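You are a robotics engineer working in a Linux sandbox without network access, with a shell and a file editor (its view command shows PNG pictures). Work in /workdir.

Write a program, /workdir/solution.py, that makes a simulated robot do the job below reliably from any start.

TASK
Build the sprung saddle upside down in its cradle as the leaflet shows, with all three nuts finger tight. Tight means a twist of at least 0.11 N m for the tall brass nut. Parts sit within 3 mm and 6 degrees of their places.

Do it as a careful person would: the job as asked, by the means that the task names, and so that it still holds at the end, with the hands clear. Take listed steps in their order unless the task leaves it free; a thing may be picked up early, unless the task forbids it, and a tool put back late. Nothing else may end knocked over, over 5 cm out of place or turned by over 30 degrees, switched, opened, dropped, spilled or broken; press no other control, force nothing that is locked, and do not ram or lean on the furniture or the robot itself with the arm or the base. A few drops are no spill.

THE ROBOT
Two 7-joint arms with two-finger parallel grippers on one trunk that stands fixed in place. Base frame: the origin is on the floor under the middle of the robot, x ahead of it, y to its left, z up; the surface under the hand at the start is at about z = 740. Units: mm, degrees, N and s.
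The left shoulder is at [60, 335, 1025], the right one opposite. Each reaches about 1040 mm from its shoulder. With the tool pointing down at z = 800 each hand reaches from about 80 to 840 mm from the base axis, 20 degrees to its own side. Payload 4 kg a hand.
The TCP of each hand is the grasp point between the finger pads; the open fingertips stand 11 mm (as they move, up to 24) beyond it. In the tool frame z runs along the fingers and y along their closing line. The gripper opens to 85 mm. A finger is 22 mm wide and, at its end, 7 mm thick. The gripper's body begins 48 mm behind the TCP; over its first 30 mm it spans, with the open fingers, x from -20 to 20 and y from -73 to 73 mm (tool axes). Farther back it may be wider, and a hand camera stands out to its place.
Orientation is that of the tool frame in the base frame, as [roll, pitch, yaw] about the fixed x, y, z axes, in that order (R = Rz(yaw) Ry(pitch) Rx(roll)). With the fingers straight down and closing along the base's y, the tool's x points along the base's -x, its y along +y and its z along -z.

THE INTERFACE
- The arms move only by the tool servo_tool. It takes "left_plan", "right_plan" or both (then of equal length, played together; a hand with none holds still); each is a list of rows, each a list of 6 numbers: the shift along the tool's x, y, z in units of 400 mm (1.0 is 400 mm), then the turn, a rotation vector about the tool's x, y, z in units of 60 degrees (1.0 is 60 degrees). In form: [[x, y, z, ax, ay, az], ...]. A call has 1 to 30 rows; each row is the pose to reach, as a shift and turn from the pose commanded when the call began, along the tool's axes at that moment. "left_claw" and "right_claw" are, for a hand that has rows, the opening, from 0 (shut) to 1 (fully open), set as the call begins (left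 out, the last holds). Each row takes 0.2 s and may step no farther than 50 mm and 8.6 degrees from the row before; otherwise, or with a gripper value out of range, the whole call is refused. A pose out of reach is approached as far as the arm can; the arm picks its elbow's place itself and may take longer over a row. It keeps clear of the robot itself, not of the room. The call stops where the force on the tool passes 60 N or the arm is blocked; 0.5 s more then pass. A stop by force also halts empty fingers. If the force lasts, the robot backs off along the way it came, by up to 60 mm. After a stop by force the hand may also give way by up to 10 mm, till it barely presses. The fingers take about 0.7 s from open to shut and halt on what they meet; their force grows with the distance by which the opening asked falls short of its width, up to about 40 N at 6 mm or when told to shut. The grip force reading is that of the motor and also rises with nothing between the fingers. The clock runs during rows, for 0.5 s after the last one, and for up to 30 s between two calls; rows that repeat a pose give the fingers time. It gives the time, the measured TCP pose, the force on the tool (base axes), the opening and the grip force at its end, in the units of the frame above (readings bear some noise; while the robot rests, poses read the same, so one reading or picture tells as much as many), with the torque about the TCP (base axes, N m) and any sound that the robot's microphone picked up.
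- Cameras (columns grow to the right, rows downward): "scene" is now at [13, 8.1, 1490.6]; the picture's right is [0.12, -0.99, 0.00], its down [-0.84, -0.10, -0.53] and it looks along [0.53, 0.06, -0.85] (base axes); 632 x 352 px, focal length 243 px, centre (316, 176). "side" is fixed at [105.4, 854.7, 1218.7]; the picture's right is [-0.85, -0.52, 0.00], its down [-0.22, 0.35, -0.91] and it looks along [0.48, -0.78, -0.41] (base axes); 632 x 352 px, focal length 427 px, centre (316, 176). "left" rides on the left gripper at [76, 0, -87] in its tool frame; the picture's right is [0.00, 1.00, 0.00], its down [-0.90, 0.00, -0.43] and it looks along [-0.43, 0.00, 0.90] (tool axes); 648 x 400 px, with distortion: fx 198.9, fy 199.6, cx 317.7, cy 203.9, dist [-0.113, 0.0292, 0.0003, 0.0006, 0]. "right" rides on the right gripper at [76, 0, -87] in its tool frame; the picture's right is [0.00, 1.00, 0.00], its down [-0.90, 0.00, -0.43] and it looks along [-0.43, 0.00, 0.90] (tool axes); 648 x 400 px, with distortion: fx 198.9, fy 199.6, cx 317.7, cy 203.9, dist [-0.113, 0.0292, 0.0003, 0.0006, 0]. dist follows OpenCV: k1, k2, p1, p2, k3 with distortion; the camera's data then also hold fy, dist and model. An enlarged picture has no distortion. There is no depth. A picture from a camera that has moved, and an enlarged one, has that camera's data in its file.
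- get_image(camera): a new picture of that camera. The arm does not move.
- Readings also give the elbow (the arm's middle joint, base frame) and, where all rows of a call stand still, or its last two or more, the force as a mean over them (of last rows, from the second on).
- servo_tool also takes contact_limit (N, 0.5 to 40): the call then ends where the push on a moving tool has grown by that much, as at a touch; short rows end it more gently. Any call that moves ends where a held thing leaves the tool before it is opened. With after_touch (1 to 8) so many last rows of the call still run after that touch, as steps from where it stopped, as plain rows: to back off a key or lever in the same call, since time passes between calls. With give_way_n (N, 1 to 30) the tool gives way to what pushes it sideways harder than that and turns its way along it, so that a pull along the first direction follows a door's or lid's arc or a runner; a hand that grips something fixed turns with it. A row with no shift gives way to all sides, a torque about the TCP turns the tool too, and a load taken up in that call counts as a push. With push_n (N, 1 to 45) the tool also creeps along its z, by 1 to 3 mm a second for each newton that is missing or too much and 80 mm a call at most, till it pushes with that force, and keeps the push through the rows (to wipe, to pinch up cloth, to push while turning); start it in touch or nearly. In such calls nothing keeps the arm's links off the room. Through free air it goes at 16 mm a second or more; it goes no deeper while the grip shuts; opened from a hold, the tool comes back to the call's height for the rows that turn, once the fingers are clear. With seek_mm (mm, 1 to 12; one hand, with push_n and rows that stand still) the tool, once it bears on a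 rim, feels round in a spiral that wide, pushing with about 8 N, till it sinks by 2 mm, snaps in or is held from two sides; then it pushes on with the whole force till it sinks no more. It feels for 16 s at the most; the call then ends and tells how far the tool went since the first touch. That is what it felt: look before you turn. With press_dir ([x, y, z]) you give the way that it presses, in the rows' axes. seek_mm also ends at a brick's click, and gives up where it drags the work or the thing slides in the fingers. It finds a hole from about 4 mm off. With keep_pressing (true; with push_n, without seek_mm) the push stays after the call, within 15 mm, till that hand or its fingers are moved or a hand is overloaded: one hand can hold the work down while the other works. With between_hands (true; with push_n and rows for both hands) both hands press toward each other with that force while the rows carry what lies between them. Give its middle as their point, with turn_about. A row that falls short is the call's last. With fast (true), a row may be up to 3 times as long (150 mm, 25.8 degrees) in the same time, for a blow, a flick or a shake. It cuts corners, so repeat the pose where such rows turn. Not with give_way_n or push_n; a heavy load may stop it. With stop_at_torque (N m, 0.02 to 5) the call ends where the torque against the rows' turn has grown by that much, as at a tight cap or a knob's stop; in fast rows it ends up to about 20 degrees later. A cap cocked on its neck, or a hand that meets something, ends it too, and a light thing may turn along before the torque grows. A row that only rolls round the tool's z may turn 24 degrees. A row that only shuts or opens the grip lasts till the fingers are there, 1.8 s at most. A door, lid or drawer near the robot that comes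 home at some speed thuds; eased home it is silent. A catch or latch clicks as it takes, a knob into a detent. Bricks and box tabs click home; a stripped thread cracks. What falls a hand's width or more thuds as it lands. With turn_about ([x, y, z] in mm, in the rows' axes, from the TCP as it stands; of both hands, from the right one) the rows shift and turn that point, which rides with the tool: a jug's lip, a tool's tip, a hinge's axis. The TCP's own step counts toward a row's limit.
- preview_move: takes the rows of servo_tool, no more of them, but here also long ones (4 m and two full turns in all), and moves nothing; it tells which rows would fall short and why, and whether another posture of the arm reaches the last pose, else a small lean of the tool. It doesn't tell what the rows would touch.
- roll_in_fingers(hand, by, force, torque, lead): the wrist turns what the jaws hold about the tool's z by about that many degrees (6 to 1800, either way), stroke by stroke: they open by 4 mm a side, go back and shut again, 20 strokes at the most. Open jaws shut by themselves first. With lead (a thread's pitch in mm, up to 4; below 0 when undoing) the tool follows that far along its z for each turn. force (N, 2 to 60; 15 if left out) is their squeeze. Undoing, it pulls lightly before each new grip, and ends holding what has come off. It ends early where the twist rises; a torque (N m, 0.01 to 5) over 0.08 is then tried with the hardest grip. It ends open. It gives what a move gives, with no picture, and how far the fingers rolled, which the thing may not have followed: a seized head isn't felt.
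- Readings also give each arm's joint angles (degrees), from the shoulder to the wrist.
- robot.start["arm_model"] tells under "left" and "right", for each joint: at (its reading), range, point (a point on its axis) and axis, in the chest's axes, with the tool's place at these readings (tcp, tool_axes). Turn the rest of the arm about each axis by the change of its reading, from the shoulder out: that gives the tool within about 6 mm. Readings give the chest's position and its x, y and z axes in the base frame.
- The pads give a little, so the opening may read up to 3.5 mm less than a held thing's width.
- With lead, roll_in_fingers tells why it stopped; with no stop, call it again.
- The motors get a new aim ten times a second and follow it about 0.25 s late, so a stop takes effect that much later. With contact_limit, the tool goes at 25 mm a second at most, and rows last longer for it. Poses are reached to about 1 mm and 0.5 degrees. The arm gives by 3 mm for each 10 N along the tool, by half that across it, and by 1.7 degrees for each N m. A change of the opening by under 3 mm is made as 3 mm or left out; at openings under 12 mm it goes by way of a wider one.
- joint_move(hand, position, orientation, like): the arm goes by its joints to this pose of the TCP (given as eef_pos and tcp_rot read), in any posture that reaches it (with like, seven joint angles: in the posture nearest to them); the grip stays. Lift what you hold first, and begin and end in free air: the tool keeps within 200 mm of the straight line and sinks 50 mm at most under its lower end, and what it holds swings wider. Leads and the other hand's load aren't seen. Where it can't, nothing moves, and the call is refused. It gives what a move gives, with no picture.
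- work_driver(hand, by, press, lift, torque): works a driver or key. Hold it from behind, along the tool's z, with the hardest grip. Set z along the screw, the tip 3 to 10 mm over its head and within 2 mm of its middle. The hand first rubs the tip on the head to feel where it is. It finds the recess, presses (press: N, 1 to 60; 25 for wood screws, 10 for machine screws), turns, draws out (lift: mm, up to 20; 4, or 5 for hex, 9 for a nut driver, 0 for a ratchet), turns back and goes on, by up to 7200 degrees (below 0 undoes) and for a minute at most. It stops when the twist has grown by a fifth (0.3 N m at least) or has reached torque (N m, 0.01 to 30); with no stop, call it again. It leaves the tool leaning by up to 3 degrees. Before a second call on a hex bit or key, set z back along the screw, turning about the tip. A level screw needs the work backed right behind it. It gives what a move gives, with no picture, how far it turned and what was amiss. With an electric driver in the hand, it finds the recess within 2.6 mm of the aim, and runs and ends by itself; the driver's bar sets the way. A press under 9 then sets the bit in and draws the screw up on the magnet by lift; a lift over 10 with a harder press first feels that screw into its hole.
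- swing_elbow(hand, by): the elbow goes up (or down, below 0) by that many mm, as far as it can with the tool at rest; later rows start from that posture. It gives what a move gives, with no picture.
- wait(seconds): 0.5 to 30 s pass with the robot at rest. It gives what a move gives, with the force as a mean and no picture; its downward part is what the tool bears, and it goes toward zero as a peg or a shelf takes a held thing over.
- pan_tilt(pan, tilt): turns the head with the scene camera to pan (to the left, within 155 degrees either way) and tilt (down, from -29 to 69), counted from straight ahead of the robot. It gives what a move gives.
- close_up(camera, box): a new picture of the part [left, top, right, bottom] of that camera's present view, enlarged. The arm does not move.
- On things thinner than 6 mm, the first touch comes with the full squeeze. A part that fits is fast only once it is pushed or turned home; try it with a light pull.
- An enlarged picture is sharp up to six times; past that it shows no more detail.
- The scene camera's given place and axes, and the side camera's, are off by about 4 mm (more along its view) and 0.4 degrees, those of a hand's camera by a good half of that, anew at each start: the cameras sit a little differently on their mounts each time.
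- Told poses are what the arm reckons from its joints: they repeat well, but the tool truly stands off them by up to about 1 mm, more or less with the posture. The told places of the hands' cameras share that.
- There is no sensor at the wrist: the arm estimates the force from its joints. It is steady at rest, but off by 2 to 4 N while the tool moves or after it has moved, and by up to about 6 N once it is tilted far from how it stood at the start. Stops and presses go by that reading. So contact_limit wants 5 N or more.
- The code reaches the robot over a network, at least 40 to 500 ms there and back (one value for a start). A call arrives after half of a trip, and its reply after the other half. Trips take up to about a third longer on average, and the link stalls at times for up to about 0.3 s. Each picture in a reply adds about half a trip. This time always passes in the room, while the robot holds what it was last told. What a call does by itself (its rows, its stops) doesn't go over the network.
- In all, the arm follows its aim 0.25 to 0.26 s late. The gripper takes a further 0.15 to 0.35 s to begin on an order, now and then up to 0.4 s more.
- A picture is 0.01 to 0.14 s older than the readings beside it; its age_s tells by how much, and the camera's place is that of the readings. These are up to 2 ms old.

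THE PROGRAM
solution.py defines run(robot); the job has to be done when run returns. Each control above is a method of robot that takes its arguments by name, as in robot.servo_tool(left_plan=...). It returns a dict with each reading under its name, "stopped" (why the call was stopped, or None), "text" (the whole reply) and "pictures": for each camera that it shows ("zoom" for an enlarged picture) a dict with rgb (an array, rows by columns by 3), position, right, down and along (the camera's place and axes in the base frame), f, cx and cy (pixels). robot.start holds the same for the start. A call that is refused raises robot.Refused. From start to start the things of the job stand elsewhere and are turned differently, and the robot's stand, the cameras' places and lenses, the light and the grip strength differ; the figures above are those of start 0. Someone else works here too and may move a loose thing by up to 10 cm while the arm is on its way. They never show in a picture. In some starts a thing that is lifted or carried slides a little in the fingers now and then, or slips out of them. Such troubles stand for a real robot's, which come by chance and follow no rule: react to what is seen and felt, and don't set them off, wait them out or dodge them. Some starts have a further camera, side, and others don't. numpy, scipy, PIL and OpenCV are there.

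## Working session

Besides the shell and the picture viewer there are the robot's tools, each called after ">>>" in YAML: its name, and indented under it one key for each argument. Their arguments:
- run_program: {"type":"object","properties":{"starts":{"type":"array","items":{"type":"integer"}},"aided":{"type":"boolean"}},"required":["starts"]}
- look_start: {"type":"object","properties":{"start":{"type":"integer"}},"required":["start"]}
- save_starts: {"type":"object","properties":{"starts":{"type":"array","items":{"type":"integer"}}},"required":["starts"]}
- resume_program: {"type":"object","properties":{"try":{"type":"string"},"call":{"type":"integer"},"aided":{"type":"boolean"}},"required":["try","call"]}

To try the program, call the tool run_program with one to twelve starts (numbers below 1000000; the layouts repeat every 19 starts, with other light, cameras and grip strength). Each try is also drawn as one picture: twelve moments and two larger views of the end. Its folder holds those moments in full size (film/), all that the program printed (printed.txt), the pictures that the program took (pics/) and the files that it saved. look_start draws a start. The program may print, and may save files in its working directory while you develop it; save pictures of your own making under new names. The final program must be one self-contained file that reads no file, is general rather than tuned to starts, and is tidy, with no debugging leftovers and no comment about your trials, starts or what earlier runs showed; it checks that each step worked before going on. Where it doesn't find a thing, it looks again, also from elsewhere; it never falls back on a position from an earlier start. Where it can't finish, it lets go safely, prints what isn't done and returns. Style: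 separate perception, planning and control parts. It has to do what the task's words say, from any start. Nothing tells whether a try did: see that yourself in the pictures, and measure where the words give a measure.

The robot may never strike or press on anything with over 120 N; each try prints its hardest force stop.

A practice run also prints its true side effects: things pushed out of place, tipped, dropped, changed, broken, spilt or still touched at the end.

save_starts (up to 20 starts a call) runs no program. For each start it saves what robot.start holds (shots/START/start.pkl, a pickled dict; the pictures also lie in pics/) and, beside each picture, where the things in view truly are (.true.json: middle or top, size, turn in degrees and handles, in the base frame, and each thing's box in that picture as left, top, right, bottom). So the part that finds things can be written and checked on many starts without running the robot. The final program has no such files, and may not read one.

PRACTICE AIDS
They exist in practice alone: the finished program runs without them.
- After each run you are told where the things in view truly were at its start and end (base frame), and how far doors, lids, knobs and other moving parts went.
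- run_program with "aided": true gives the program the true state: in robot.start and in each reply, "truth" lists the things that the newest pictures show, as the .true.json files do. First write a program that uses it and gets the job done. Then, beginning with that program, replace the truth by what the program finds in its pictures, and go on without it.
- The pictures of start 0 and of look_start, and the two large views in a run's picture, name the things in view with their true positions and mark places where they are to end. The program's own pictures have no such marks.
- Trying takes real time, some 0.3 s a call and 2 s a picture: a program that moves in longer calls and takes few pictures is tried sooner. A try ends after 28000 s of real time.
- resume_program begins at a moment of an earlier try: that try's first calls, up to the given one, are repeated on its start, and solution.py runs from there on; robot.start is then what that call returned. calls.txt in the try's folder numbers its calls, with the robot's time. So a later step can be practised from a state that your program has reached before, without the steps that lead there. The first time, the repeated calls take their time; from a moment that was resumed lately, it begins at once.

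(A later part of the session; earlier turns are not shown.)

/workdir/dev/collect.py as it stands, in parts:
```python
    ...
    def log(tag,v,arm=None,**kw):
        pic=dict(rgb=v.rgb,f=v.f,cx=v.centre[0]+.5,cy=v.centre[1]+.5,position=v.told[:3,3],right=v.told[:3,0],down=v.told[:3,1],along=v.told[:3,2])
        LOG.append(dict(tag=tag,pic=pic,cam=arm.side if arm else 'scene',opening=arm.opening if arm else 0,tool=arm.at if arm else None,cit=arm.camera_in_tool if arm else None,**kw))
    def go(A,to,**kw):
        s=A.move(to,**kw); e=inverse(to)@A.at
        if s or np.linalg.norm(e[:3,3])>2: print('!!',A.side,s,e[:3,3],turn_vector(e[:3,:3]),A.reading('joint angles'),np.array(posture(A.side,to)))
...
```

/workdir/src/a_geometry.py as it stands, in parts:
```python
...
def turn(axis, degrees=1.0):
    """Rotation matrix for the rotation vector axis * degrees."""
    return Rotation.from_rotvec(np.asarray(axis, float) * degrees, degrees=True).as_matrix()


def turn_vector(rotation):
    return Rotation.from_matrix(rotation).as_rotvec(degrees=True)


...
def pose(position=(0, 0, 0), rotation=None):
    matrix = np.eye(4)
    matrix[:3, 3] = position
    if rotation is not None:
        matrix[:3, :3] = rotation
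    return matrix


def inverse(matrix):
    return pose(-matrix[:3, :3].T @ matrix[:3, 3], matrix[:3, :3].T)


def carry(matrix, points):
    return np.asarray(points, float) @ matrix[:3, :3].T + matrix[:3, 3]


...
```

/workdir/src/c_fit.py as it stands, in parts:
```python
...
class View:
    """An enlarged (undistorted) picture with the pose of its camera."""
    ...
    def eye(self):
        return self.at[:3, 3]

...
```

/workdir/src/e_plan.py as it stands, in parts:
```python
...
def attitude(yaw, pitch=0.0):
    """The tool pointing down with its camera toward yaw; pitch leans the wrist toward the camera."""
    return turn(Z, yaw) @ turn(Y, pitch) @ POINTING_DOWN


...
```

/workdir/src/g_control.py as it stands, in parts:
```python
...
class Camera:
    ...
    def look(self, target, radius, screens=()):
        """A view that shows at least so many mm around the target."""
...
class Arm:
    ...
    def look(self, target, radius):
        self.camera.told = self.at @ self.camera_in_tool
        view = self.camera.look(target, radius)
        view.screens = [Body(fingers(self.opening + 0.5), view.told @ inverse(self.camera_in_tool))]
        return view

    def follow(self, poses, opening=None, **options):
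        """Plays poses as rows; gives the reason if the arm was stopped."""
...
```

```bash
cd /workdir; cat src/e_plan.py src/g_control.py dev/collect.py dev/lib.py dev/build.py dev/summ.py
```

```text
# ======================================================================================
# Planning: what an arm can reach, and what the gripper must keep clear of
# ======================================================================================

SHOULDERS = {"left": np.array([60.0, 335.0, 1025.0]), "right": np.array([60.0, -335.0, 1025.0])}
UPPER_ARM, FOREARM, WRIST_TO_TCP = 421.0, 314.5, 310.0
POINTING_DOWN = np.diag([1.0, -1.0, -1.0])


def attitude(yaw, pitch=0.0):
    """The tool pointing down with its camera toward yaw; pitch leans the wrist toward the camera."""
    return turn(Z, yaw) @ turn(Y, pitch) @ POINTING_DOWN


def wrist_of(tool):
    return tool[:3, 3] - WRIST_TO_TCP * tool[:3, 2]


def signed_angle(a, b, axis):
    return math.degrees(math.atan2(np.cross(a, b) @ axis, a @ b))


def posture(side, tool):
    """With the elbow up: shoulder-to-wrist distance, forearm roll, wrist bend and wrist roll."""
    to_wrist = wrist_of(tool) - SHOULDERS[side]
    reach = np.linalg.norm(to_wrist)
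    across = unit(np.cross(Z, to_wrist))
    cosine = (UPPER_ARM ** 2 + reach ** 2 - FOREARM ** 2) / (2 * UPPER_ARM * reach)
    elbow = turn(across, -math.degrees(math.acos(min(1.0, cosine)))) @ unit(to_wrist) * UPPER_ARM
    forearm = unit(to_wrist - elbow)
    hinge = unit(np.cross(forearm, tool[:3, 2]))
    return (reach, signed_angle(across, hinge, forearm), angle(forearm, tool[:3, 2]),
            signed_angle(hinge, -tool[:3, 1], -tool[:3, 2]))


def strain(side, tool):
    """How near a pose is to the arm's limits: 0 is easy, infinity is out of reach."""
    reach, forearm_roll, bend, roll = posture(side, tool)
    if not (262 < reach < 724 and 10 < bend < 110 and abs(forearm_roll) < 100 and abs(roll) < 150):
        return math.inf
    return (max(0, reach - 690) / 20 + max(0, 300 - reach) / 30 + max(0, 22 - bend) / 10
            + max(0, bend - 95) / 10 + max(0, abs(roll) - 110) / 40 + max(0, abs(forearm_roll) - 50) / 40)


def lean_and_yaw(side, tool, roll=0.0):
    """Splits an attitude into a lean and a yaw, the yaw counted on from the given wrist roll."""
    lean = swing(-Z, tool[:3, 2])
    outward = heading(wrist_of(tool) - SHOULDERS[side])
    return turn_vector(lean), outward + roll + wrap(heading(lean.T @ tool[:3, 0]) - outward - roll)


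def straight_path(side, start, end, stride, roll=0.0):
    """Poses a row apart from start to end; the tool turns the way that its wrist allows."""
    (lean_a, yaw_a), (lean_b, yaw_b) = lean_and_yaw(side, start, roll), lean_and_yaw(side, end)
    if abs(wrap(yaw_b - yaw_a)) < 20 and abs(roll) < 150:
        yaw_b = yaw_a + wrap(yaw_b - yaw_a)
    shift = end[:3, 3] - start[:3, 3]
    rows = max(1, math.ceil(np.linalg.norm(shift) / stride),
               math.ceil(math.hypot(yaw_b - yaw_a, np.linalg.norm(lean_b - lean_a)) / 8))
    return [pose(start[:3, 3] + share * shift,
                 turn(lean_a + share * (lean_b - lean_a)) @ attitude(yaw_a + share * (yaw_b - yaw_a)))
            for share in np.arange(1, rows + 1) / rows]


def edge_points(solids, step):
    return np.vstack([edge[0] for solid in solids for edge in solid.edges(np.zeros(3), step)])


class Obstacles:
    """Tells how near the gripper comes to a set of bodies."""

    def __init__(self, bodies):
        self.bodies = bodies
        self.points = np.vstack([carry(body.at, edge_points(body.solids, 6)) for body in bodies])
        self._grippers = {}

    def gap(self, tool, opening):
        if opening not in self._grippers:
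            solids = fingers(opening) + HOUSING
            self._grippers[opening] = solids, edge_points(solids, 12)
        solids, points = self._grippers[opening]
        points = carry(tool, points)
        gap = min(body.distance(points).min() for body in self.bodies)
        near = self.points[np.linalg.norm(self.points - (tool[:3, 3] - 60 * tool[:3, 2]), axis=1) < 170]
        return min(gap, Body(solids, tool).distance(near).min()) if len(near) else gap


def viewpoint(camera, target, distance, yaw, pitch, ahead, aside=0.0):
    """The tool pose from which its camera sees target so many degrees ahead (to the fingers) and aside."""
    rotation = attitude(yaw, pitch)
    ray = rotation @ unit([-math.tan(math.radians(ahead)), math.tan(math.radians(aside)), 1])
    return pose(target - distance * ray - rotation @ camera[:3, 3], rotation)
# ======================================================================================
# Control: the arms, their grippers and the cameras
# ======================================================================================


class Rig:
    """The robot with its newest readings."""

    def __init__(self, robot):
        self.robot, self.readings = robot, dict(robot.start)
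        self.arms = {side: Arm(self, side) for side in ("right", "left")}
        self.head = Camera(self, "scene")

    def call(self, control, **arguments):
        reply = getattr(self.robot, control)(**arguments)
        self.readings.update(reply)
        return reply


class Camera:
    """Takes enlarged pictures around points of the room."""

    def __init__(self, rig, name):
        self.rig, self.name, self.mount = rig, name, pose()
        self.lens = rig.robot.start["pictures"][name]
        self.told = View(self.lens).told

    def look(self, target, radius, screens=()):
        """A view that shows at least so many mm around the target."""
        local = carry(inverse(self.told @ self.mount), target)
        flat = local[:2] / local[2]
        k1, k2 = self.lens.get("dist", (0, 0))[:2]
        square = flat @ flat
        pixel = self.lens["f"] * flat * (1 + k1 * square + k2 * square ** 2) + [self.lens["cx"], self.lens["cy"]]
        full = np.array(self.lens["rgb"].shape[1::-1], float)
        size = full * np.clip(2 * radius * self.lens["f"] * math.sqrt(1 + square) / local[2] / full[1], 1 / 6, 0.8)
        corner = np.clip(pixel - size / 2, 0, full - size)
        reply = self.rig.call("close_up", camera=self.name, box=[*map(float, corner), *map(float, corner + size)])
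        return View(reply["pictures"]["zoom"], self.mount, screens)

    def whole(self):
        picture = self.rig.call("get_image", camera=self.name)["pictures"][self.name]
        view = View(picture, self.mount)
        self.told = view.told
        return view


class Arm:
    """One arm with its gripper and camera."""

    def __init__(self, rig, side):
        self.rig, self.side = rig, side
        self.camera = Camera(rig, side)
        self.camera_in_tool = inverse(self.at) @ self.camera.told

    def reading(self, name):
        return np.array(self.rig.readings[f"{self.side}_{name}"], float)

    @property
    def at(self):
        return pose(self.reading("eef_pos"), Rotation.from_euler("xyz", self.reading("tcp_rot"), degrees=True).as_matrix())

    @property
    def opening(self):
        return float(self.reading("grip_width"))

    @property
    def roll(self):
        return self.reading("joint angles")[6] * (1 if self.side == "right" else -1)

    def look(self, target, radius):
        self.camera.told = self.at @ self.camera_in_tool
        view = self.camera.look(target, radius)
        view.screens = [Body(fingers(self.opening + 0.5), view.told @ inverse(self.camera_in_tool))]
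        return view

    def follow(self, poses, opening=None, **options):
        """Plays poses as rows; gives the reason if the arm was stopped."""
        origin = self.at
        if opening is not None:
            options[f"{self.side}_claw"] = float(np.clip(opening / FULL_OPENING, 0, 1))
        for first in range(0, len(poses), 21):
            steps = [inverse(origin) @ at for at in poses[first:first + 21]]
            rows = [[*map(float, step[:3, 3] / 400), *map(float, turn_vector(step[:3, :3]) / 60)] for step in steps]
            reply = self.rig.call("servo_tool", **{f"{self.side}_plan": rows}, **options)
            if reply["stopped"]:
                return reply["stopped"]
            origin = origin @ steps[-1]
        return None

    def move(self, *waypoints, stride=40.0, rest=2, **options):
        poses, roll = [self.at], self.roll
        for waypoint in waypoints:
            poses += straight_path(self.side, poses[-1], waypoint, stride, roll)
            roll = 0.0
        return self.follow(poses[1:] + poses[-1:] * rest, **options)

    def raise_elbow(self):
        to_wrist = unit(wrist_of(self.at) - SHOULDERS[self.side])
        elbow = self.reading("elbow") - SHOULDERS[self.side]
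        if angle(np.cross(to_wrist, elbow), np.cross(to_wrist, Z)) > 25:
            self.rig.call("swing_elbow", hand=self.side, by=200)
import pickle
np.set_printoptions(precision=2,suppress=True,linewidth=160)
def run(robot):
    rig=Rig(robot); LOG=[]
    truth=robot.start['truth']
    T={t['name']:t for t in truth}
    B=np.array(T['brown saddle top']['centre'])-[30,0,54]
    R,L=rig.arms['right'],rig.arms['left']
    def log(tag,v,arm=None,**kw):
        pic=dict(rgb=v.rgb,f=v.f,cx=v.centre[0]+.5,cy=v.centre[1]+.5,position=v.told[:3,3],right=v.told[:3,0],down=v.told[:3,1],along=v.told[:3,2])
        LOG.append(dict(tag=tag,pic=pic,cam=arm.side if arm else 'scene',opening=arm.opening if arm else 0,tool=arm.at if arm else None,cit=arm.camera_in_tool if arm else None,**kw))
    def go(A,to,**kw):
        s=A.move(to,**kw); e=inverse(to)@A.at
        if s or np.linalg.norm(e[:3,3])>2: print('!!',A.side,s,e[:3,3],turn_vector(e[:3,:3]),A.reading('joint angles'),np.array(posture(A.side,to)))
    park={'left':pose([230,590,1080],attitude(110)),'right':pose([260,-590,1080],attitude(-110))}
    for A in (L,R): go(A,park[A.side],opening=45); A.raise_elbow()
    rig.call('pan_tilt',pan=0,tilt=55); log('head',rig.head.whole())
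    log('board',rig.head.look(B+[150,0,60],330))
    for c in ([-70,-380,0],[180,-380,0],[-70,0,0]): log('tile',rig.head.look(B+c,125))
    for A in (L,R):
        C=B+[30,-20,55]; out=heading(C-SHOULDERS[A.side])
        for dy,pitch in ((100,0),(0,-20),(-100,0)):
            for p2 in (0,-10,-20,10):
                to=viewpoint(A.camera_in_tool,C,250,out+dy,pitch+p2,18)
                if strain(A.side,to)<9: break
            else: print('no view',A.side,dy); continue
            go(A,to); log('saddle',A.look(C,140),A)
        if A is L: go(A,park['left'])
        A.raise_elbow()
    for c in ([-60,-150,0],[60,-380,0]):
        to=viewpoint(R.camera_in_tool,B+c,400,heading(B+c-SHOULDERS['right']),0,10)
        if strain('right',to)<9: go(R,to); log('wide',R.look(B+c,170),R)
    for t in truth:
        if any(k in t['name'] for k in ('nut','buffer','coil','bush')):
            c=np.array(t['centre']); out=heading(c-SHOULDERS['right']); best=None
            for dy in range(-120,121,30):
                for pitch in (0,-15,15):
                    vs=[viewpoint(R.camera_in_tool,c,240,out+dy,pitch,a,s) for a,s in ((25,22),(5,-22))]
                    cost=sum(strain('right',v) for v in vs)+abs(pitch)/10+abs(dy)/100+(50 if (max(v[0,3] for v in vs)-B[0]>170 and abs(pitch)+abs(dy)>0 and pitch>0) else 0)
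                    if best is None or cost<best[0]: best=(cost,vs)
            if best[0]==math.inf: print('no view',t); continue
            for v in best[1]:
                if max(R.at[0,3],v[0,3])-B[0]>150 and abs(R.at[1,3]-v[1,3])>200: go(R,pose([B[0]+40,B[1]-330,980],attitude(0)))
                go(R,v); log('part',R.look(c,50),R,thing=t)
    pickle.dump(dict(B=B,truth=truth,log=LOG),open('log.pkl','wb'))
import glob,pickle,sys,time
for _f in sorted(glob.glob('/workdir/src/[a-y]_*.py')): exec(compile(open(_f).read(),_f,'exec'))
np.set_printoptions(precision=2,suppress=True,linewidth=160)
def overlay(view, bodies, step=1.0, crop=None, scale=1, others=(), gamma=0.8):
    im=np.ascontiguousarray((255*(view.rgb[:,:,::-1]/255.)**gamma).astype(np.uint8)); o=np.zeros(2)
    if crop is not None:
        P,r=crop; c=view.pixels(np.array(P,float)); r=r/view.mm_per_pixel(np.array(P,float))
        scale=scale/(2*r); o=c-r
        M=np.array([[scale,0,-o[0]*scale],[0,scale,-o[1]*scale]]); n=int(round(2*r*scale))
        im=cv2.warpAffine(im,M,(n,n),flags=cv2.INTER_CUBIC)
    elif scale!=1: im=cv2.warpAffine(im,np.array([[scale,0,0],[0,scale,0.]]),(int(im.shape[1]*scale),int(im.shape[0]*scale)),flags=cv2.INTER_CUBIC)
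    for k,b in enumerate(bodies):
        _,px,_=view.outline(b,step,others)
        for p in (px-o)*scale: cv2.circle(im,(int(p[0]*16),int(p[1]*16)),10,[(255,0,255),(255,255,0),(0,255,0)][k%3],-1,cv2.LINE_AA,4)
    return im
def sheet(ims,cols,out='/workdir/dev/m1.png',labels=None):
    h=max(i.shape[0] for i in ims); w=max(i.shape[1] for i in ims); rows=(len(ims)+cols-1)//cols
    M=np.zeros((rows*h,cols*w,3),np.uint8)
    for k,i in enumerate(ims):
        M[k//cols*h:k//cols*h+i.shape[0],k%cols*w:k%cols*w+i.shape[1]]=i
        if labels: cv2.putText(M,str(labels[k]),(k%cols*w+3,k//cols*h+14),0,0.45,(0,255,255),1)
    cv2.imwrite(out,M)
def show(T): return np.round(T[:3,3],2), np.round(turn_vector(T[:3,:3]),2)
def plane(view, O, U, V, ur, vr, s=4., grid=10, gamma=.7):
    us=np.arange(ur[0],ur[1],1/s); vs=np.arange(vr[0],vr[1],1/s)
    uu,vv=np.meshgrid(us,vs)
    P=np.array(O,float)+uu[...,None]*np.array(U,float)+vv[...,None]*np.array(V,float)
    px=view.pixels(P).astype(np.float32)
    im=cv2.remap((255*(view.rgb[:,:,::-1]/255.)**gamma).astype(np.uint8),px,None,cv2.INTER_CUBIC)
    if grid:
        o=im.copy()
        for u in range(int(np.ceil(ur[0]/grid))*grid,int(ur[1]),grid):
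            x=int((u-ur[0])*s); cv2.line(o,(x,0),(x,o.shape[0]),(0,255,255),1)
        for v in range(int(np.ceil(vr[0]/grid))*grid,int(vr[1]),grid):
            y=int((v-vr[0])*s); cv2.line(o,(0,y),(o.shape[1],y),(0,255,255),1)
        im=cv2.addWeighted(im,.8,o,.2,0)
        for u in range(int(np.ceil(ur[0]/grid/2))*grid*2,int(ur[1]),grid*2): cv2.putText(im,str(u),(int((u-ur[0])*s),10),0,.35,(0,0,255))
        for v in range(int(np.ceil(vr[0]/grid/2))*grid*2,int(vr[1]),grid*2): cv2.putText(im,str(v),(0,int((v-vr[0])*s)),0,.35,(0,0,255))
    return im
def fit_dims(views, make, p0, sig, reaches=(3,3,2,2,1,1,.7,.7,.5,.5), step=0.7, others=()):
    """make(params dict)->list of Body. Fits params by moving edge samples (nearest neighbour correspondence)."""
    keys=[k for k in sig]; p=dict(p0)
    from scipy.spatial import cKDTree
    for reach in reaches:
        A=[];b=[];W=[]
        for v in views:
            for bi,body in enumerate(make(p)):
                pts,off,sl,w=edge_equations(v,body,step,reach,others)
                if not len(pts): continue
                def allpts(B):
                    e=carry(inverse(B.at),v.eye); ed=[x for s in B.solids for x in s.edges(e,step)]
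                    return carry(B.at,np.vstack([x[0] for x in ed]))
                base=allpts(body); idx=cKDTree(base).query(pts)[1]; J=[]
                for k in keys:
                    for h in (1e-4,-1e-4):
                        q=dict(p); q[k]+=h; n=allpts(make(q)[bi])
                        if len(n)==len(base): break
                    J.append(((n-base)[idx]*sl).sum(1)/h if len(n)==len(base) else np.zeros(len(idx)))
                A.append(np.array(J).T); b.append(off); W.append(w)
        A=np.vstack(A); b=np.concatenate(b); W=np.concatenate(W)
        S=np.diag([1/sig[k]**2 for k in keys]); d=np.array([p[k]-p0[k] for k in keys])
        x=np.linalg.solve(A.T@(A*W[:,None])/.09+S,A.T@(b*W)/.09-S@d)
        for k,dx in zip(keys,x): p[k]+=dx
    print('score',np.sqrt(W).mean(),{k:round(float(p[k]),2) for k in keys})
    return p
import glob,sys
s='\n\n'.join(open(f).read() for f in sorted(glob.glob('/workdir/src/[a-y]_*.py')))
for extra in sys.argv[1:]: s+='\n\n'+open(extra).read()
open('/workdir/solution.py','w').write(s)
compile(s,'solution.py','exec')
import json,glob,pickle,numpy as np
for s in range(19):
    seen={}
    for f in glob.glob(f'shots/{s}/pics/*.true.json'):
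        for t in json.load(open(f))['things']:
            seen[(t['name'],tuple(t['centre']))]=t
    d=pickle.load(open(f'shots/{s}/start.pkl','rb'))
    print('== start',s,list(d['pictures']),d['left_eef_pos'],d['left_tcp_rot'],d['right_eef_pos'],d['right_tcp_rot'],d['chest position'],d['head pan, tilt'])
    for k in sorted(seen):
        t=seen[k]; print('   ',t['name'],t['centre'],t['size'],t['yaw'],t['tilt'],t['foot_top_z'])
```

View /workdir/runs/006_start21/film.png

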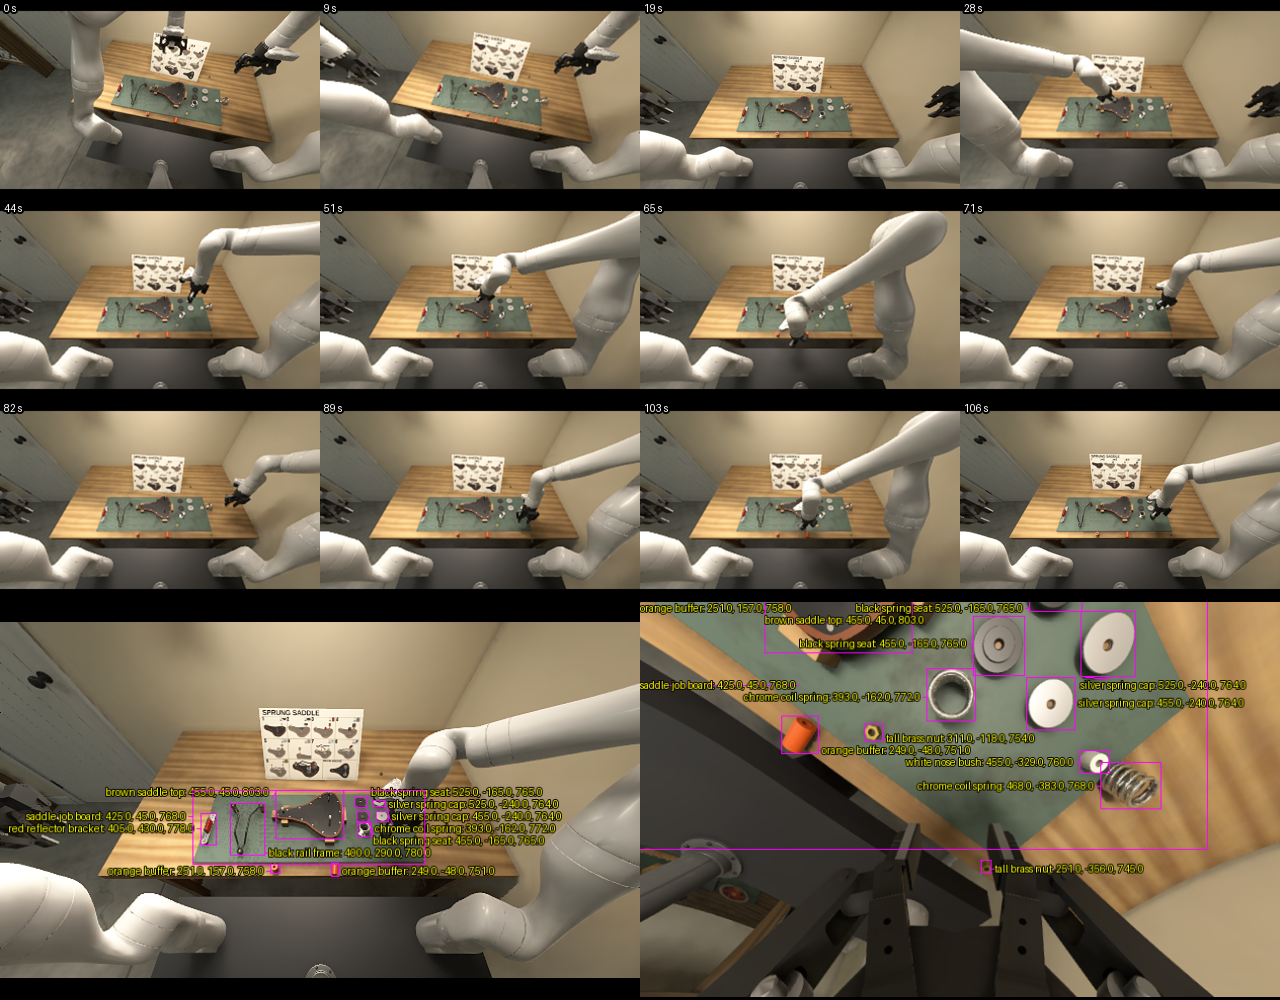

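```bash
cd /workdir; cat runs/006_start21/printed.txt; python3 dev/summ.py | head -60; ls runs/006_start21 runs/006_start21/pics | head -60
```

```text
!! left None [0.5  0.48 2.03] [ 0.1  -0.   -0.33] [  27.9   31.3  -15.4   83.1    8.6   66.8 -106.7] [555.98   0.    66.79  99.97]
!! left None [ 0.43  1.75 -1.3 ] [-0.2 -0.   0.2] [-65.9   0.5  -8.9  99.6  -0.1  79.8 -52.8] [476.6   -0.    79.75  53.69]
!! right None [ 0.56 -1.22  2.33] [0.3  0.1  0.05] [  9.9  54.2 -74.1  74.7  51.2  86.8  64.1] [586.11   0.    70.22  99.85]
!! right None [-1.57 -1.21  1.12] [ 0.1  -0.1  -0.22] [ 51.8  51.4 -50.9  78.   40.2  69.5 -37. ] [576.23  -0.    60.64  -8.54]
!! right None [0.07 2.11 0.02] [-0.2   0.1   0.16] [ -0.3  62.6 -37.4  44.6  33.3  80.3 -20.9] [680.87   0.    76.65  -7.1 ]
== start 0 ['scene', 'right', 'left', 'side'] [430.4, 162.3, 1097.5] [-180.0, 0.0, -179.9] [525.9, -364.7, 1012.3] [-179.9, 0.1, -179.8] [-0.0, 0.0, 1024.8] [6.7, 58.0]
    black rail frame [500.0, 340.0, 780.0] [199.0, 133.0, 42.0] 0.0 0 [759.0, 801.0]
    black spring seat [555.0, -115.0, 765.0] [46.0, 46.0, 8.0] -90.0 0 [761.0, 769.0]
    black spring seat [625.0, -115.0, 765.0] [46.0, 46.0, 8.0] -90.0 0 [761.0, 769.0]
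    brown saddle top [555.0, 95.0, 803.0] [260.0, 205.0, 109.0] -90.0 0 [749.0, 858.0]
    chrome coil spring [362.0, -105.0, 769.0] [42.0, 42.0, 46.0] 72.0 20 [738.0, 799.0]
    chrome coil spring [443.0, -380.0, 763.0] [42.0, 42.0, 46.0] 80.0 0 [740.0, 786.0]
    orange buffer [388.0, 57.0, 767.0] [23.0, 23.0, 36.0] -4.0 0 [749.0, 785.0]
    orange buffer [400.0, -167.0, 767.0] [23.0, 23.0, 36.0] 150.0 0 [749.0, 785.0]
    red reflector bracket [505.0, 480.0, 778.0] [24.0, 133.0, 34.0] -90.0 0 [761.0, 795.0]
    saddle job board [525.0, 95.0, 768.0] [820.0, 300.0, 56.0] -90.0 0 [740.0, 796.0]
    silver spring cap [555.0, -190.0, 764.0] [46.0, 46.0, 7.0] -90.0 0 [761.0, 768.0]
    silver spring cap [625.0, -190.0, 764.0] [46.0, 46.0, 7.0] -90.0 0 [761.0, 768.0]
    tall brass nut [484.0, -235.0, 754.0] [14.0, 16.0, 11.0] -132.0 0 [749.0, 760.0]
    tall brass nut [496.0, -86.0, 754.0] [14.0, 16.0, 11.0] -149.0 0 [749.0, 760.0]
    tall brass nut [649.0, -298.0, 754.0] [14.0, 16.0, 11.0] 105.0 0 [749.0, 760.0]
    white nose bush [640.0, -364.0, 751.0] [22.0, 22.0, 22.0] -25.0 0 [740.0, 762.0]
== start 1 ['scene', 'right', 'left', 'side'] [450.3, 93.5, 1048.7] [-180.0, 0.0, -179.9] [467.5, -277.8, 1020.9] [180.0, 0.0, -180.0] [-0.0, 0.2, 1024.9] [22.8, 60.0]
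    black rail frame [400.0, 340.0, 780.0] [199.0, 133.0, 42.0] 0.0 0 [759.0, 801.0]
    black spring seat [455.0, -115.0, 765.0] [46.0, 46.0, 8.0] -90.0 0 [761.0, 769.0]
    black spring seat [525.0, -115.0, 765.0] [46.0, 46.0, 8.0] -90.0 0 [761.0, 769.0]
    brown saddle top [455.0, 95.0, 803.0] [260.0, 205.0, 109.0] -90.0 0 [749.0, 858.0]
    chrome coil spring [280.0, -71.0, 772.0] [42.0, 42.0, 46.0] -10.0 0 [749.0, 795.0]
    chrome coil spring [320.0, -268.0, 772.0] [42.0, 42.0, 46.0] -146.0 0 [749.0, 795.0]
    orange buffer [243.0, -257.0, 758.0] [23.0, 23.0, 36.0] -93.0 0 [740.0, 776.0]
    orange buffer [425.0, -359.0, 758.0] [23.0, 23.0, 36.0] -2.0 0 [740.0, 776.0]
    red reflector bracket [405.0, 480.0, 778.0] [24.0, 133.0, 34.0] -90.0 0 [761.0, 795.0]
    saddle job board [425.0, 95.0, 768.0] [820.0, 300.0, 56.0] -90.0 0 [740.0, 796.0]
    silver spring cap [455.0, -190.0, 764.0] [46.0, 46.0, 7.0] -90.0 0 [761.0, 768.0]
    silver spring cap [525.0, -190.0, 764.0] [46.0, 46.0, 7.0] -90.0 0 [761.0, 768.0]
    tall brass nut [460.0, -256.0, 754.0] [14.0, 16.0, 11.0] 59.0 0 [749.0, 760.0]
    tall brass nut [584.0, -192.0, 749.0] [14.0, 16.0, 11.0] -143.0 39 [739.0, 760.0]
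    tall brass nut [628.0, -141.0, 745.0] [14.0, 16.0, 11.0] 44.0 0 [740.0, 751.0]
    white nose bush [563.0, -314.0, 760.0] [22.0, 22.0, 22.0] 60.0 0 [749.0, 771.0]
== start 2 ['scene', 'right', 'left', 'side'] [448.7, 100.2, 1034.5] [-180.0, 0.0, 180.0] [424.2, -340.1, 1106.3] [179.9, 0.2, -179.9] [0.1, -0.1, 1024.7] [5.2, 61.6]
    black rail frame [400.0, 290.0, 780.0] [199.0, 133.0, 42.0] 0.0 0 [759.0, 801.0]
    black spring seat [455.0, -165.0, 765.0] [46.0, 46.0, 8.0] -90.0 0 [761.0, 769.0]
    black spring seat [525.0, -165.0, 765.0] [46.0, 46.0, 8.0] -90.0 0 [761.0, 769.0]
    brown saddle top [455.0, 45.0, 803.0] [260.0, 205.0, 109.0] -90.0 0 [749.0, 858.0]
    chrome coil spring [393.0, -162.0, 772.0] [42.0, 42.0, 46.0] -76.0 0 [749.0, 795.0]
    chrome coil spring [468.0, -383.0, 768.0] [42.0, 42.0, 46.0] 1.0 16 [740.0, 796.0]
    orange buffer [249.0, -48.0, 751.0] [23.0, 23.0, 36.0] -95.0 90 [735.0, 767.0]
    orange buffer [251.0, 157.0, 758.0] [23.0, 23.0, 36.0] 117.0 0 [740.0, 776.0]
    red reflector bracket [405.0, 430.0, 778.0] [24.0, 133.0, 34.0] -90.0 0 [761.0, 795.0]
    saddle job board [425.0, 45.0, 768.0] [820.0, 300.0, 56.0] -90.0 0 [740.0, 796.0]
    silver spring cap [455.0, -240.0, 764.0] [46.0, 46.0, 7.0] -90.0 0 [761.0, 768.0]
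    silver spring cap [525.0, -240.0, 764.0] [46.0, 46.0, 7.0] -90.0 0 [761.0, 768.0]
    tall brass nut [251.0, -356.0, 745.0] [14.0, 16.0, 11.0] 74.0 180 [740.0, 751.0]
    tall brass nut [311.0, -118.0, 754.0] [14.0, 16.0, 11.0] 145.0 0 [749.0, 760.0]
    tall brass nut [698.0, -283.0, 745.0] [14.0, 16.0, 11.0] 24.0 0 [740.0, 751.0]
    white nose bush [455.0, -329.0, 760.0] [22.0, 22.0, 22.0] 161.0 0 [749.0, 771.0]
== start 3 ['scene', 'right', 'left', 'side'] [437.7, 141.8, 1108.9] [180.0, 0.0, -179.9] [474.7, -264.6, 1016.9] [180.0, 0.0, -180.0] [-0.1, -0.1, 1024.8] [15.4, 62.2]
    black rail frame [450.0, 340.0, 780.0] [199.0, 133.0, 42.0] 0.0 0 [759.0, 801.0]
    black spring seat [505.0, -115.0, 765.0] [46.0, 46.0, 8.0] -90.0 0 [761.0, 769.0]
    black spring seat [575.0, -115.0, 765.0] [46.0, 46.0, 8.0] -90.0 0 [761.0, 769.0]
    brown saddle top [505.0, 95.0, 803.0] [260.0, 205.0, 109.0] -90.0 0 [749.0, 858.0]
    chrome coil spring [477.0, -271.0, 772.0] [42.0, 42.0, 46.0] 174.0 0 [749.0, 795.0]
    chrome coil spring [623.0, -256.0, 772.0] [42.0, 42.0, 46.0] -97.0 0 [749.0, 795.0]
    orange buffer [368.0, 216.0, 767.0] [23.0, 23.0, 36.0] 50.0 0 [749.0, 785.0]
    orange buffer [673.0, -171.0, 758.0] [23.0, 23.0, 36.0] -73.0 0 [740.0, 776.0]
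runs/006_start21:
calls.txt
film
film.png
log.pkl
pics
printed.txt
solution.py

runs/006_start21/pics:
000_left.json
000_left.png
000_right.json
000_right.png
000_scene.json
000_scene.png
000_side.json
000_side.png
008_scene.json
008_scene.png
009_zoom.json
009_zoom.png
010_zoom.json
010_zoom.png
011_zoom.json
011_zoom.png
012_zoom.json
012_zoom.png
014_zoom.json
014_zoom.png
017_zoom.json
017_zoom.png
019_zoom.json
019_zoom.png
026_zoom.json
026_zoom.png
029_zoom.json
029_zoom.png
031_zoom.json
031_zoom.png
034_zoom.json
034_zoom.png
036_zoom.json
036_zoom.png
039_zoom.json
039_zoom.png
041_zoom.json
041_zoom.png
043_zoom.json
043_zoom.png
046_zoom.json
046_zoom.png
048_zoom.json
048_zoom.png
051_zoom.json
051_zoom.png
053_zoom.json
053_zoom.png
056_zoom.json
056_zoom.pngTraceback (most recent call last):
  File "/workdir/dev/summ.py", line 10, in <module>
    t=seen[k]; print('   ',t['name'],t['centre'],t['size'],t['yaw'],t['tilt'],t['foot_top_z'])
               ~~~~~^^^^^^^^^^^^^^^^^^^^^^^^^^^^^^^^^^^^^^^^^^^^^^^^^^^^^^^^^^^^^^^^^^^^^^^^^^
BrokenPipeError: [Errno 32] Broken pipe
```

```bash
cd /workdir/dev; cat > t1.py <<'E'
from lib import *
for run in ('006_start21','006_start28'):
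    D=pickle.load(open(f'../runs/{run}/log.pkl','rb'))
    for e in D['log']:
        if e['tool'] is None: continue
        v=View(e['pic']); d=inverse(e['tool'])@v.told
        print(e['tag'],e['cam'],d[:3,3],turn_vector(inverse(e['cit'])[:3,:3]@d[:3,:3]),e['cit'][:3,3])
E
python3 t1.py | cut -c1-120 | head -34; head -30 ../runs/006_start21/calls.txt | cut -c1-200; cat ../runs/006_start21/pics/014_zoom.json
```

```text
saddle left [ 75.62  -1.25 -87.2 ] [-0.02  0.07 -0.  ] [ 76.95   0.23 -87.43]
saddle left [ 75.05   0.83 -87.54] [ 0.02  0.06 -0.01] [ 76.95   0.23 -87.43]
saddle left [ 76.31   1.17 -87.27] [ 0.02  0.03 -0.03] [ 76.95   0.23 -87.43]
saddle right [ 75.87   0.05 -86.37] [0.   0.02 0.05] [ 75.85  -0.33 -86.33]
saddle right [ 75.39  -0.06 -86.49] [0.1  0.   0.05] [ 75.85  -0.33 -86.33]
saddle right [ 75.69  -0.28 -86.2 ] [ 0.13 -0.03 -0.02] [ 75.85  -0.33 -86.33]
wide right [ 76.1   -0.06 -86.54] [ 0.08 -0.01  0.05] [ 75.85  -0.33 -86.33]
wide right [ 75.6   -0.17 -86.46] [0.11 0.01 0.06] [ 75.85  -0.33 -86.33]
part right [ 76.09   0.05 -86.63] [ 0.11 -0.    0.05] [ 75.85  -0.33 -86.33]
part right [ 75.46  -0.01 -86.53] [0.12 0.04 0.06] [ 75.85  -0.33 -86.33]
part right [ 75.6   -0.04 -86.61] [ 0.11 -0.03  0.03] [ 75.85  -0.33 -86.33]
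part right [ 75.55  -0.04 -86.27] [ 0.09  0.02 -0.01] [ 75.85  -0.33 -86.33]
part right [ 75.61   0.22 -86.83] [ 0.09 -0.01  0.03] [ 75.85  -0.33 -86.33]
part right [ 75.57  -0.19 -86.43] [0.11 0.02 0.04] [ 75.85  -0.33 -86.33]
part right [ 75.95   0.08 -86.57] [ 0.1  -0.02  0.04] [ 75.85  -0.33 -86.33]
part right [ 75.6    0.04 -86.67] [ 0.08 -0.06 -0.03] [ 75.85  -0.33 -86.33]
part right [ 75.61   0.26 -86.6 ] [ 0.11 -0.06  0.01] [ 75.85  -0.33 -86.33]
part right [ 75.81   0.16 -86.3 ] [ 0.12 -0.03  0.07] [ 75.85  -0.33 -86.33]
part right [ 75.72   0.09 -86.65] [ 0.13 -0.05  0.04] [ 75.85  -0.33 -86.33]
part right [ 75.78   0.14 -86.77] [ 0.15 -0.09  0.03] [ 75.85  -0.33 -86.33]
part right [ 75.51   0.01 -86.77] [ 0.18 -0.07  0.06] [ 75.85  -0.33 -86.33]
part right [ 75.59  -0.06 -86.63] [ 0.12 -0.05  0.01] [ 75.85  -0.33 -86.33]
part right [ 76.01   0.2  -86.43] [ 0.15 -0.01  0.04] [ 75.85  -0.33 -86.33]
part right [ 75.65   0.03 -86.1 ] [0.07 0.02 0.08] [ 75.85  -0.33 -86.33]
saddle left [ 75.14   0.51 -87.36] [ 0.01  0.1  -0.04] [ 75.8  -0.7 -87.4]
saddle left [ 76.34   0.6  -87.21] [0.12 0.09 0.  ] [ 75.8  -0.7 -87.4]
saddle left [ 76.29  -1.07 -86.97] [ 0.02  0.05 -0.01] [ 75.8  -0.7 -87.4]
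saddle right [ 75.75   0.07 -86.74] [-0.01  0.08  0.05] [ 75.9    0.22 -86.8 ]
saddle right [ 75.87  -0.14 -86.53] [-0.03  0.08 -0.02] [ 75.9    0.22 -86.8 ]
saddle right [ 75.85  -0.13 -86.84] [0.02 0.06 0.08] [ 75.9    0.22 -86.8 ]
wide right [ 75.82  -0.05 -86.67] [0.05 0.06 0.03] [ 75.9    0.22 -86.8 ]
wide right [ 76.05  -0.16 -86.4 ] [0.04 0.1  0.08] [ 75.9    0.22 -86.8 ]
part right [ 75.77   0.11 -86.44] [-0.05  0.12  0.02] [ 75.9    0.22 -86.8 ]
part right [ 75.78  -0.23 -86.4 ] [0.02 0.13 0.06] [ 75.9    0.22 -86.8 ]
1 4.9 s servo_tool
2 9.1 s servo_tool
3 13.8 s servo_tool
4 18.0 s servo_tool
5 19.2 s pan_tilt
6 19.3 s get_image
7 19.4 s close_up
8 19.6 s close_up
9 19.7 s close_up
10 19.8 s close_up
11 24.1 s servo_tool
12 24.1 s close_up
13 27.8 s servo_tool
14 27.8 s close_up
15 31.5 s servo_tool
16 31.5 s close_up
17 36.4 s servo_tool
18 39.4 s servo_tool
19 44.3 s servo_tool
20 47.5 s servo_tool
21 47.6 s close_up
22 51.2 s servo_tool
23 51.3 s close_up
24 55.0 s servo_tool
25 55.1 s close_up
26 58.5 s servo_tool
27 58.6 s close_up
28 61.0 s servo_tool
29 61.1 s close_up
30 64.8 s servo_tool
{"position": [489.9, 93.0, 1039.5], "right": [0.8848, -0.4661, -0.0013], "down": [-0.42, -0.7987, 0.4309], "along": [-0.2019, -0.3807, -0.9025], "f": 311.3, "cx": 324.9, "cy": 244.2, "age_s": 0.049}
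```

```bash
cd /workdir/dev; cat > t1.py <<'E'
from lib import *
for run in ('006_start21','006_start28'):
    D=pickle.load(open(f'../runs/{run}/log.pkl','rb'))
    for cam in ('left','right'):
        E=[e for e in D['log'] if e['cam']==cam]
        A=[];b=[]
        for e in E:
            v=View(e['pic']); A.append(np.hstack([e['tool'][:3,:3],np.eye(3)])); b.append(v.told[:3,3]-e['tool'][:3,3])
        A=np.vstack(A+[np.array([[0,0,1e-2,0,0,0]])]); b=np.concatenate(b+[[-.865]])
        x=np.linalg.lstsq(A,b,rcond=None)[0]; print(run,cam,x,'rms',(A@x-b).std(), np.abs(A@x-b).max())
for s in range(0,19):
    d=pickle.load(open(f'../shots/{s}/start.pkl','rb')); o=[]
    for cam in ('left','right'):
        T=pose(d[cam+'_eef_pos'],Rotation.from_euler('xyz',d[cam+'_tcp_rot'],degrees=True).as_matrix())
        c=inverse(T)@View(d['pictures'][cam]).told; o+=[c[:3,3],turn_vector(c[:3,:3]@turn(Z,-90))]
    print(s,*o)
E
python3 t1.py
```

```text
006_start21 left [ 75.75   0.14 -85.9   -1.26   0.38   1.32] rms 0.09610187796259557 0.1601939516355948
006_start21 right [ 75.69   0.04 -87.11  -0.     0.02  -0.59] rms 0.16943270445914263 0.41328943742007596
006_start28 left [ 75.87  -0.13 -88.12   0.02  -1.01  -0.87] rms 0.11876300849056365 0.2846301579449886
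006_start28 right [ 75.76  -0.03 -86.99   0.06   0.03  -0.44] rms 0.15961884438140755 0.3825520127132762
0 [ 75.    -0.17 -87.4 ] [  0.02 -25.56   0.02] [ 75.55   0.01 -86.63] [  0.02 -25.53   0.04]
1 [ 75.3   -1.07 -87.1 ] [ -0.05 -25.48   0.1 ] [ 75.8   0.2 -86.5] [ -0.01 -25.53   0.05]
2 [ 76.7   0.8 -87.4] [ -0.02 -25.44  -0.09] [ 75.6   -0.12 -86.66] [  0.01 -25.39  -0.04]
3 [ 76.2   -1.17 -87.6 ] [ -0.   -25.4   -0.06] [ 75.7   0.1 -86.4] [  0.01 -25.43  -0.09]
4 [ 75.2  -1.  -87.2] [  0.01 -25.47  -0.09] [ 75.95  -0.2  -86.43] [ -0.03 -25.5   -0.06]
5 [ 74.35  -0.2  -87.57] [  0.02 -25.58   0.08] [ 75.95   0.   -86.53] [  0.05 -25.53   0.01]
6 [ 76.85  -1.12 -87.23] [ -0.06 -25.47  -0.04] [ 75.6    0.18 -86.7 ] [ -0.02 -25.47  -0.06]
7 [ 74.9    0.25 -87.2 ] [  0.08 -25.4   -0.12] [ 75.6  -0.  -86.5] [ -0.02 -25.46  -0.07]
8 [ 76.35   0.7  -87.23] [ -0.05 -25.39   0.05] [ 75.8   -0.07 -86.4 ] [  0.03 -25.45   0.06]
9 [ 75.4   -1.37 -87.3 ] [  0.12 -25.56  -0.02] [ 75.9   -0.35 -86.3 ] [  0.03 -25.58  -0.06]
10 [ 76.7  -0.2 -87.3] [  0.01 -25.49   0.  ] [ 75.55   0.1  -86.63] [  0.02 -25.46   0.05]
11 [ 75.3  -1.1 -87.4] [  0.01 -25.32   0.  ] [ 75.7    0.15 -86.3 ] [  0.   -25.38  -0.04]
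12 [ 76.4   1.3 -87.2] [ -0.04 -25.5   -0.02] [ 75.85  -0.08 -86.63] [ -0.04 -25.47  -0.02]
13 [ 76.1    1.28 -87.1 ] [ -0.05 -25.45  -0.01] [ 75.8   -0.22 -86.5 ] [  0.01 -25.44  -0.01]
14 [ 75.5   -0.77 -87.2 ] [ -0.02 -25.51   0.01] [ 75.85   0.13 -86.73] [ -0.02 -25.48   0.02]
15 [ 75.3  -1.1 -87.3] [ -0.04 -25.39   0.01] [ 75.8   -0.11 -86.4 ] [  0.01 -25.42   0.04]
16 [ 76.4    0.93 -87.1 ] [  0.1  -25.35  -0.02] [ 75.75  -0.3  -86.33] [  0.11 -25.44  -0.01]
17 [ 77.1   0.  -87.2] [  0.11 -25.38  -0.12] [ 75.55   0.13 -86.13] [  0.09 -25.37  -0.09]
18 [ 76.1   1.  -87. ] [  0.04 -25.44   0.03] [ 75.6    0.15 -86.5 ] [  0.03 -25.41   0.01]
```

```bash
cd /workdir/dev; python3 - <<'E'
s=open('collect.py').read()
s=s.replace("""        if A is L: go(A,park['left'])
""","""        for w in (85,50,20):
            go(A,pose(B+[-40,(300 if A is L else -330),200],attitude(0)),opening=w,rest=6)
            log('fingers',A.look(carry(A.at,[5,0,5]),w/2+20),A)
        A.follow([A.at],opening=45)
        if A is L: go(A,park['left'])
""")
s=s.replace("if s or np.linalg.norm(e[:3,3])>2: print","if s or np.linalg.norm(e[:3,3])>4: print")
open('collect.py','w').write(s)
E
python3 build.py collect.py
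```

```text
(no output)
```

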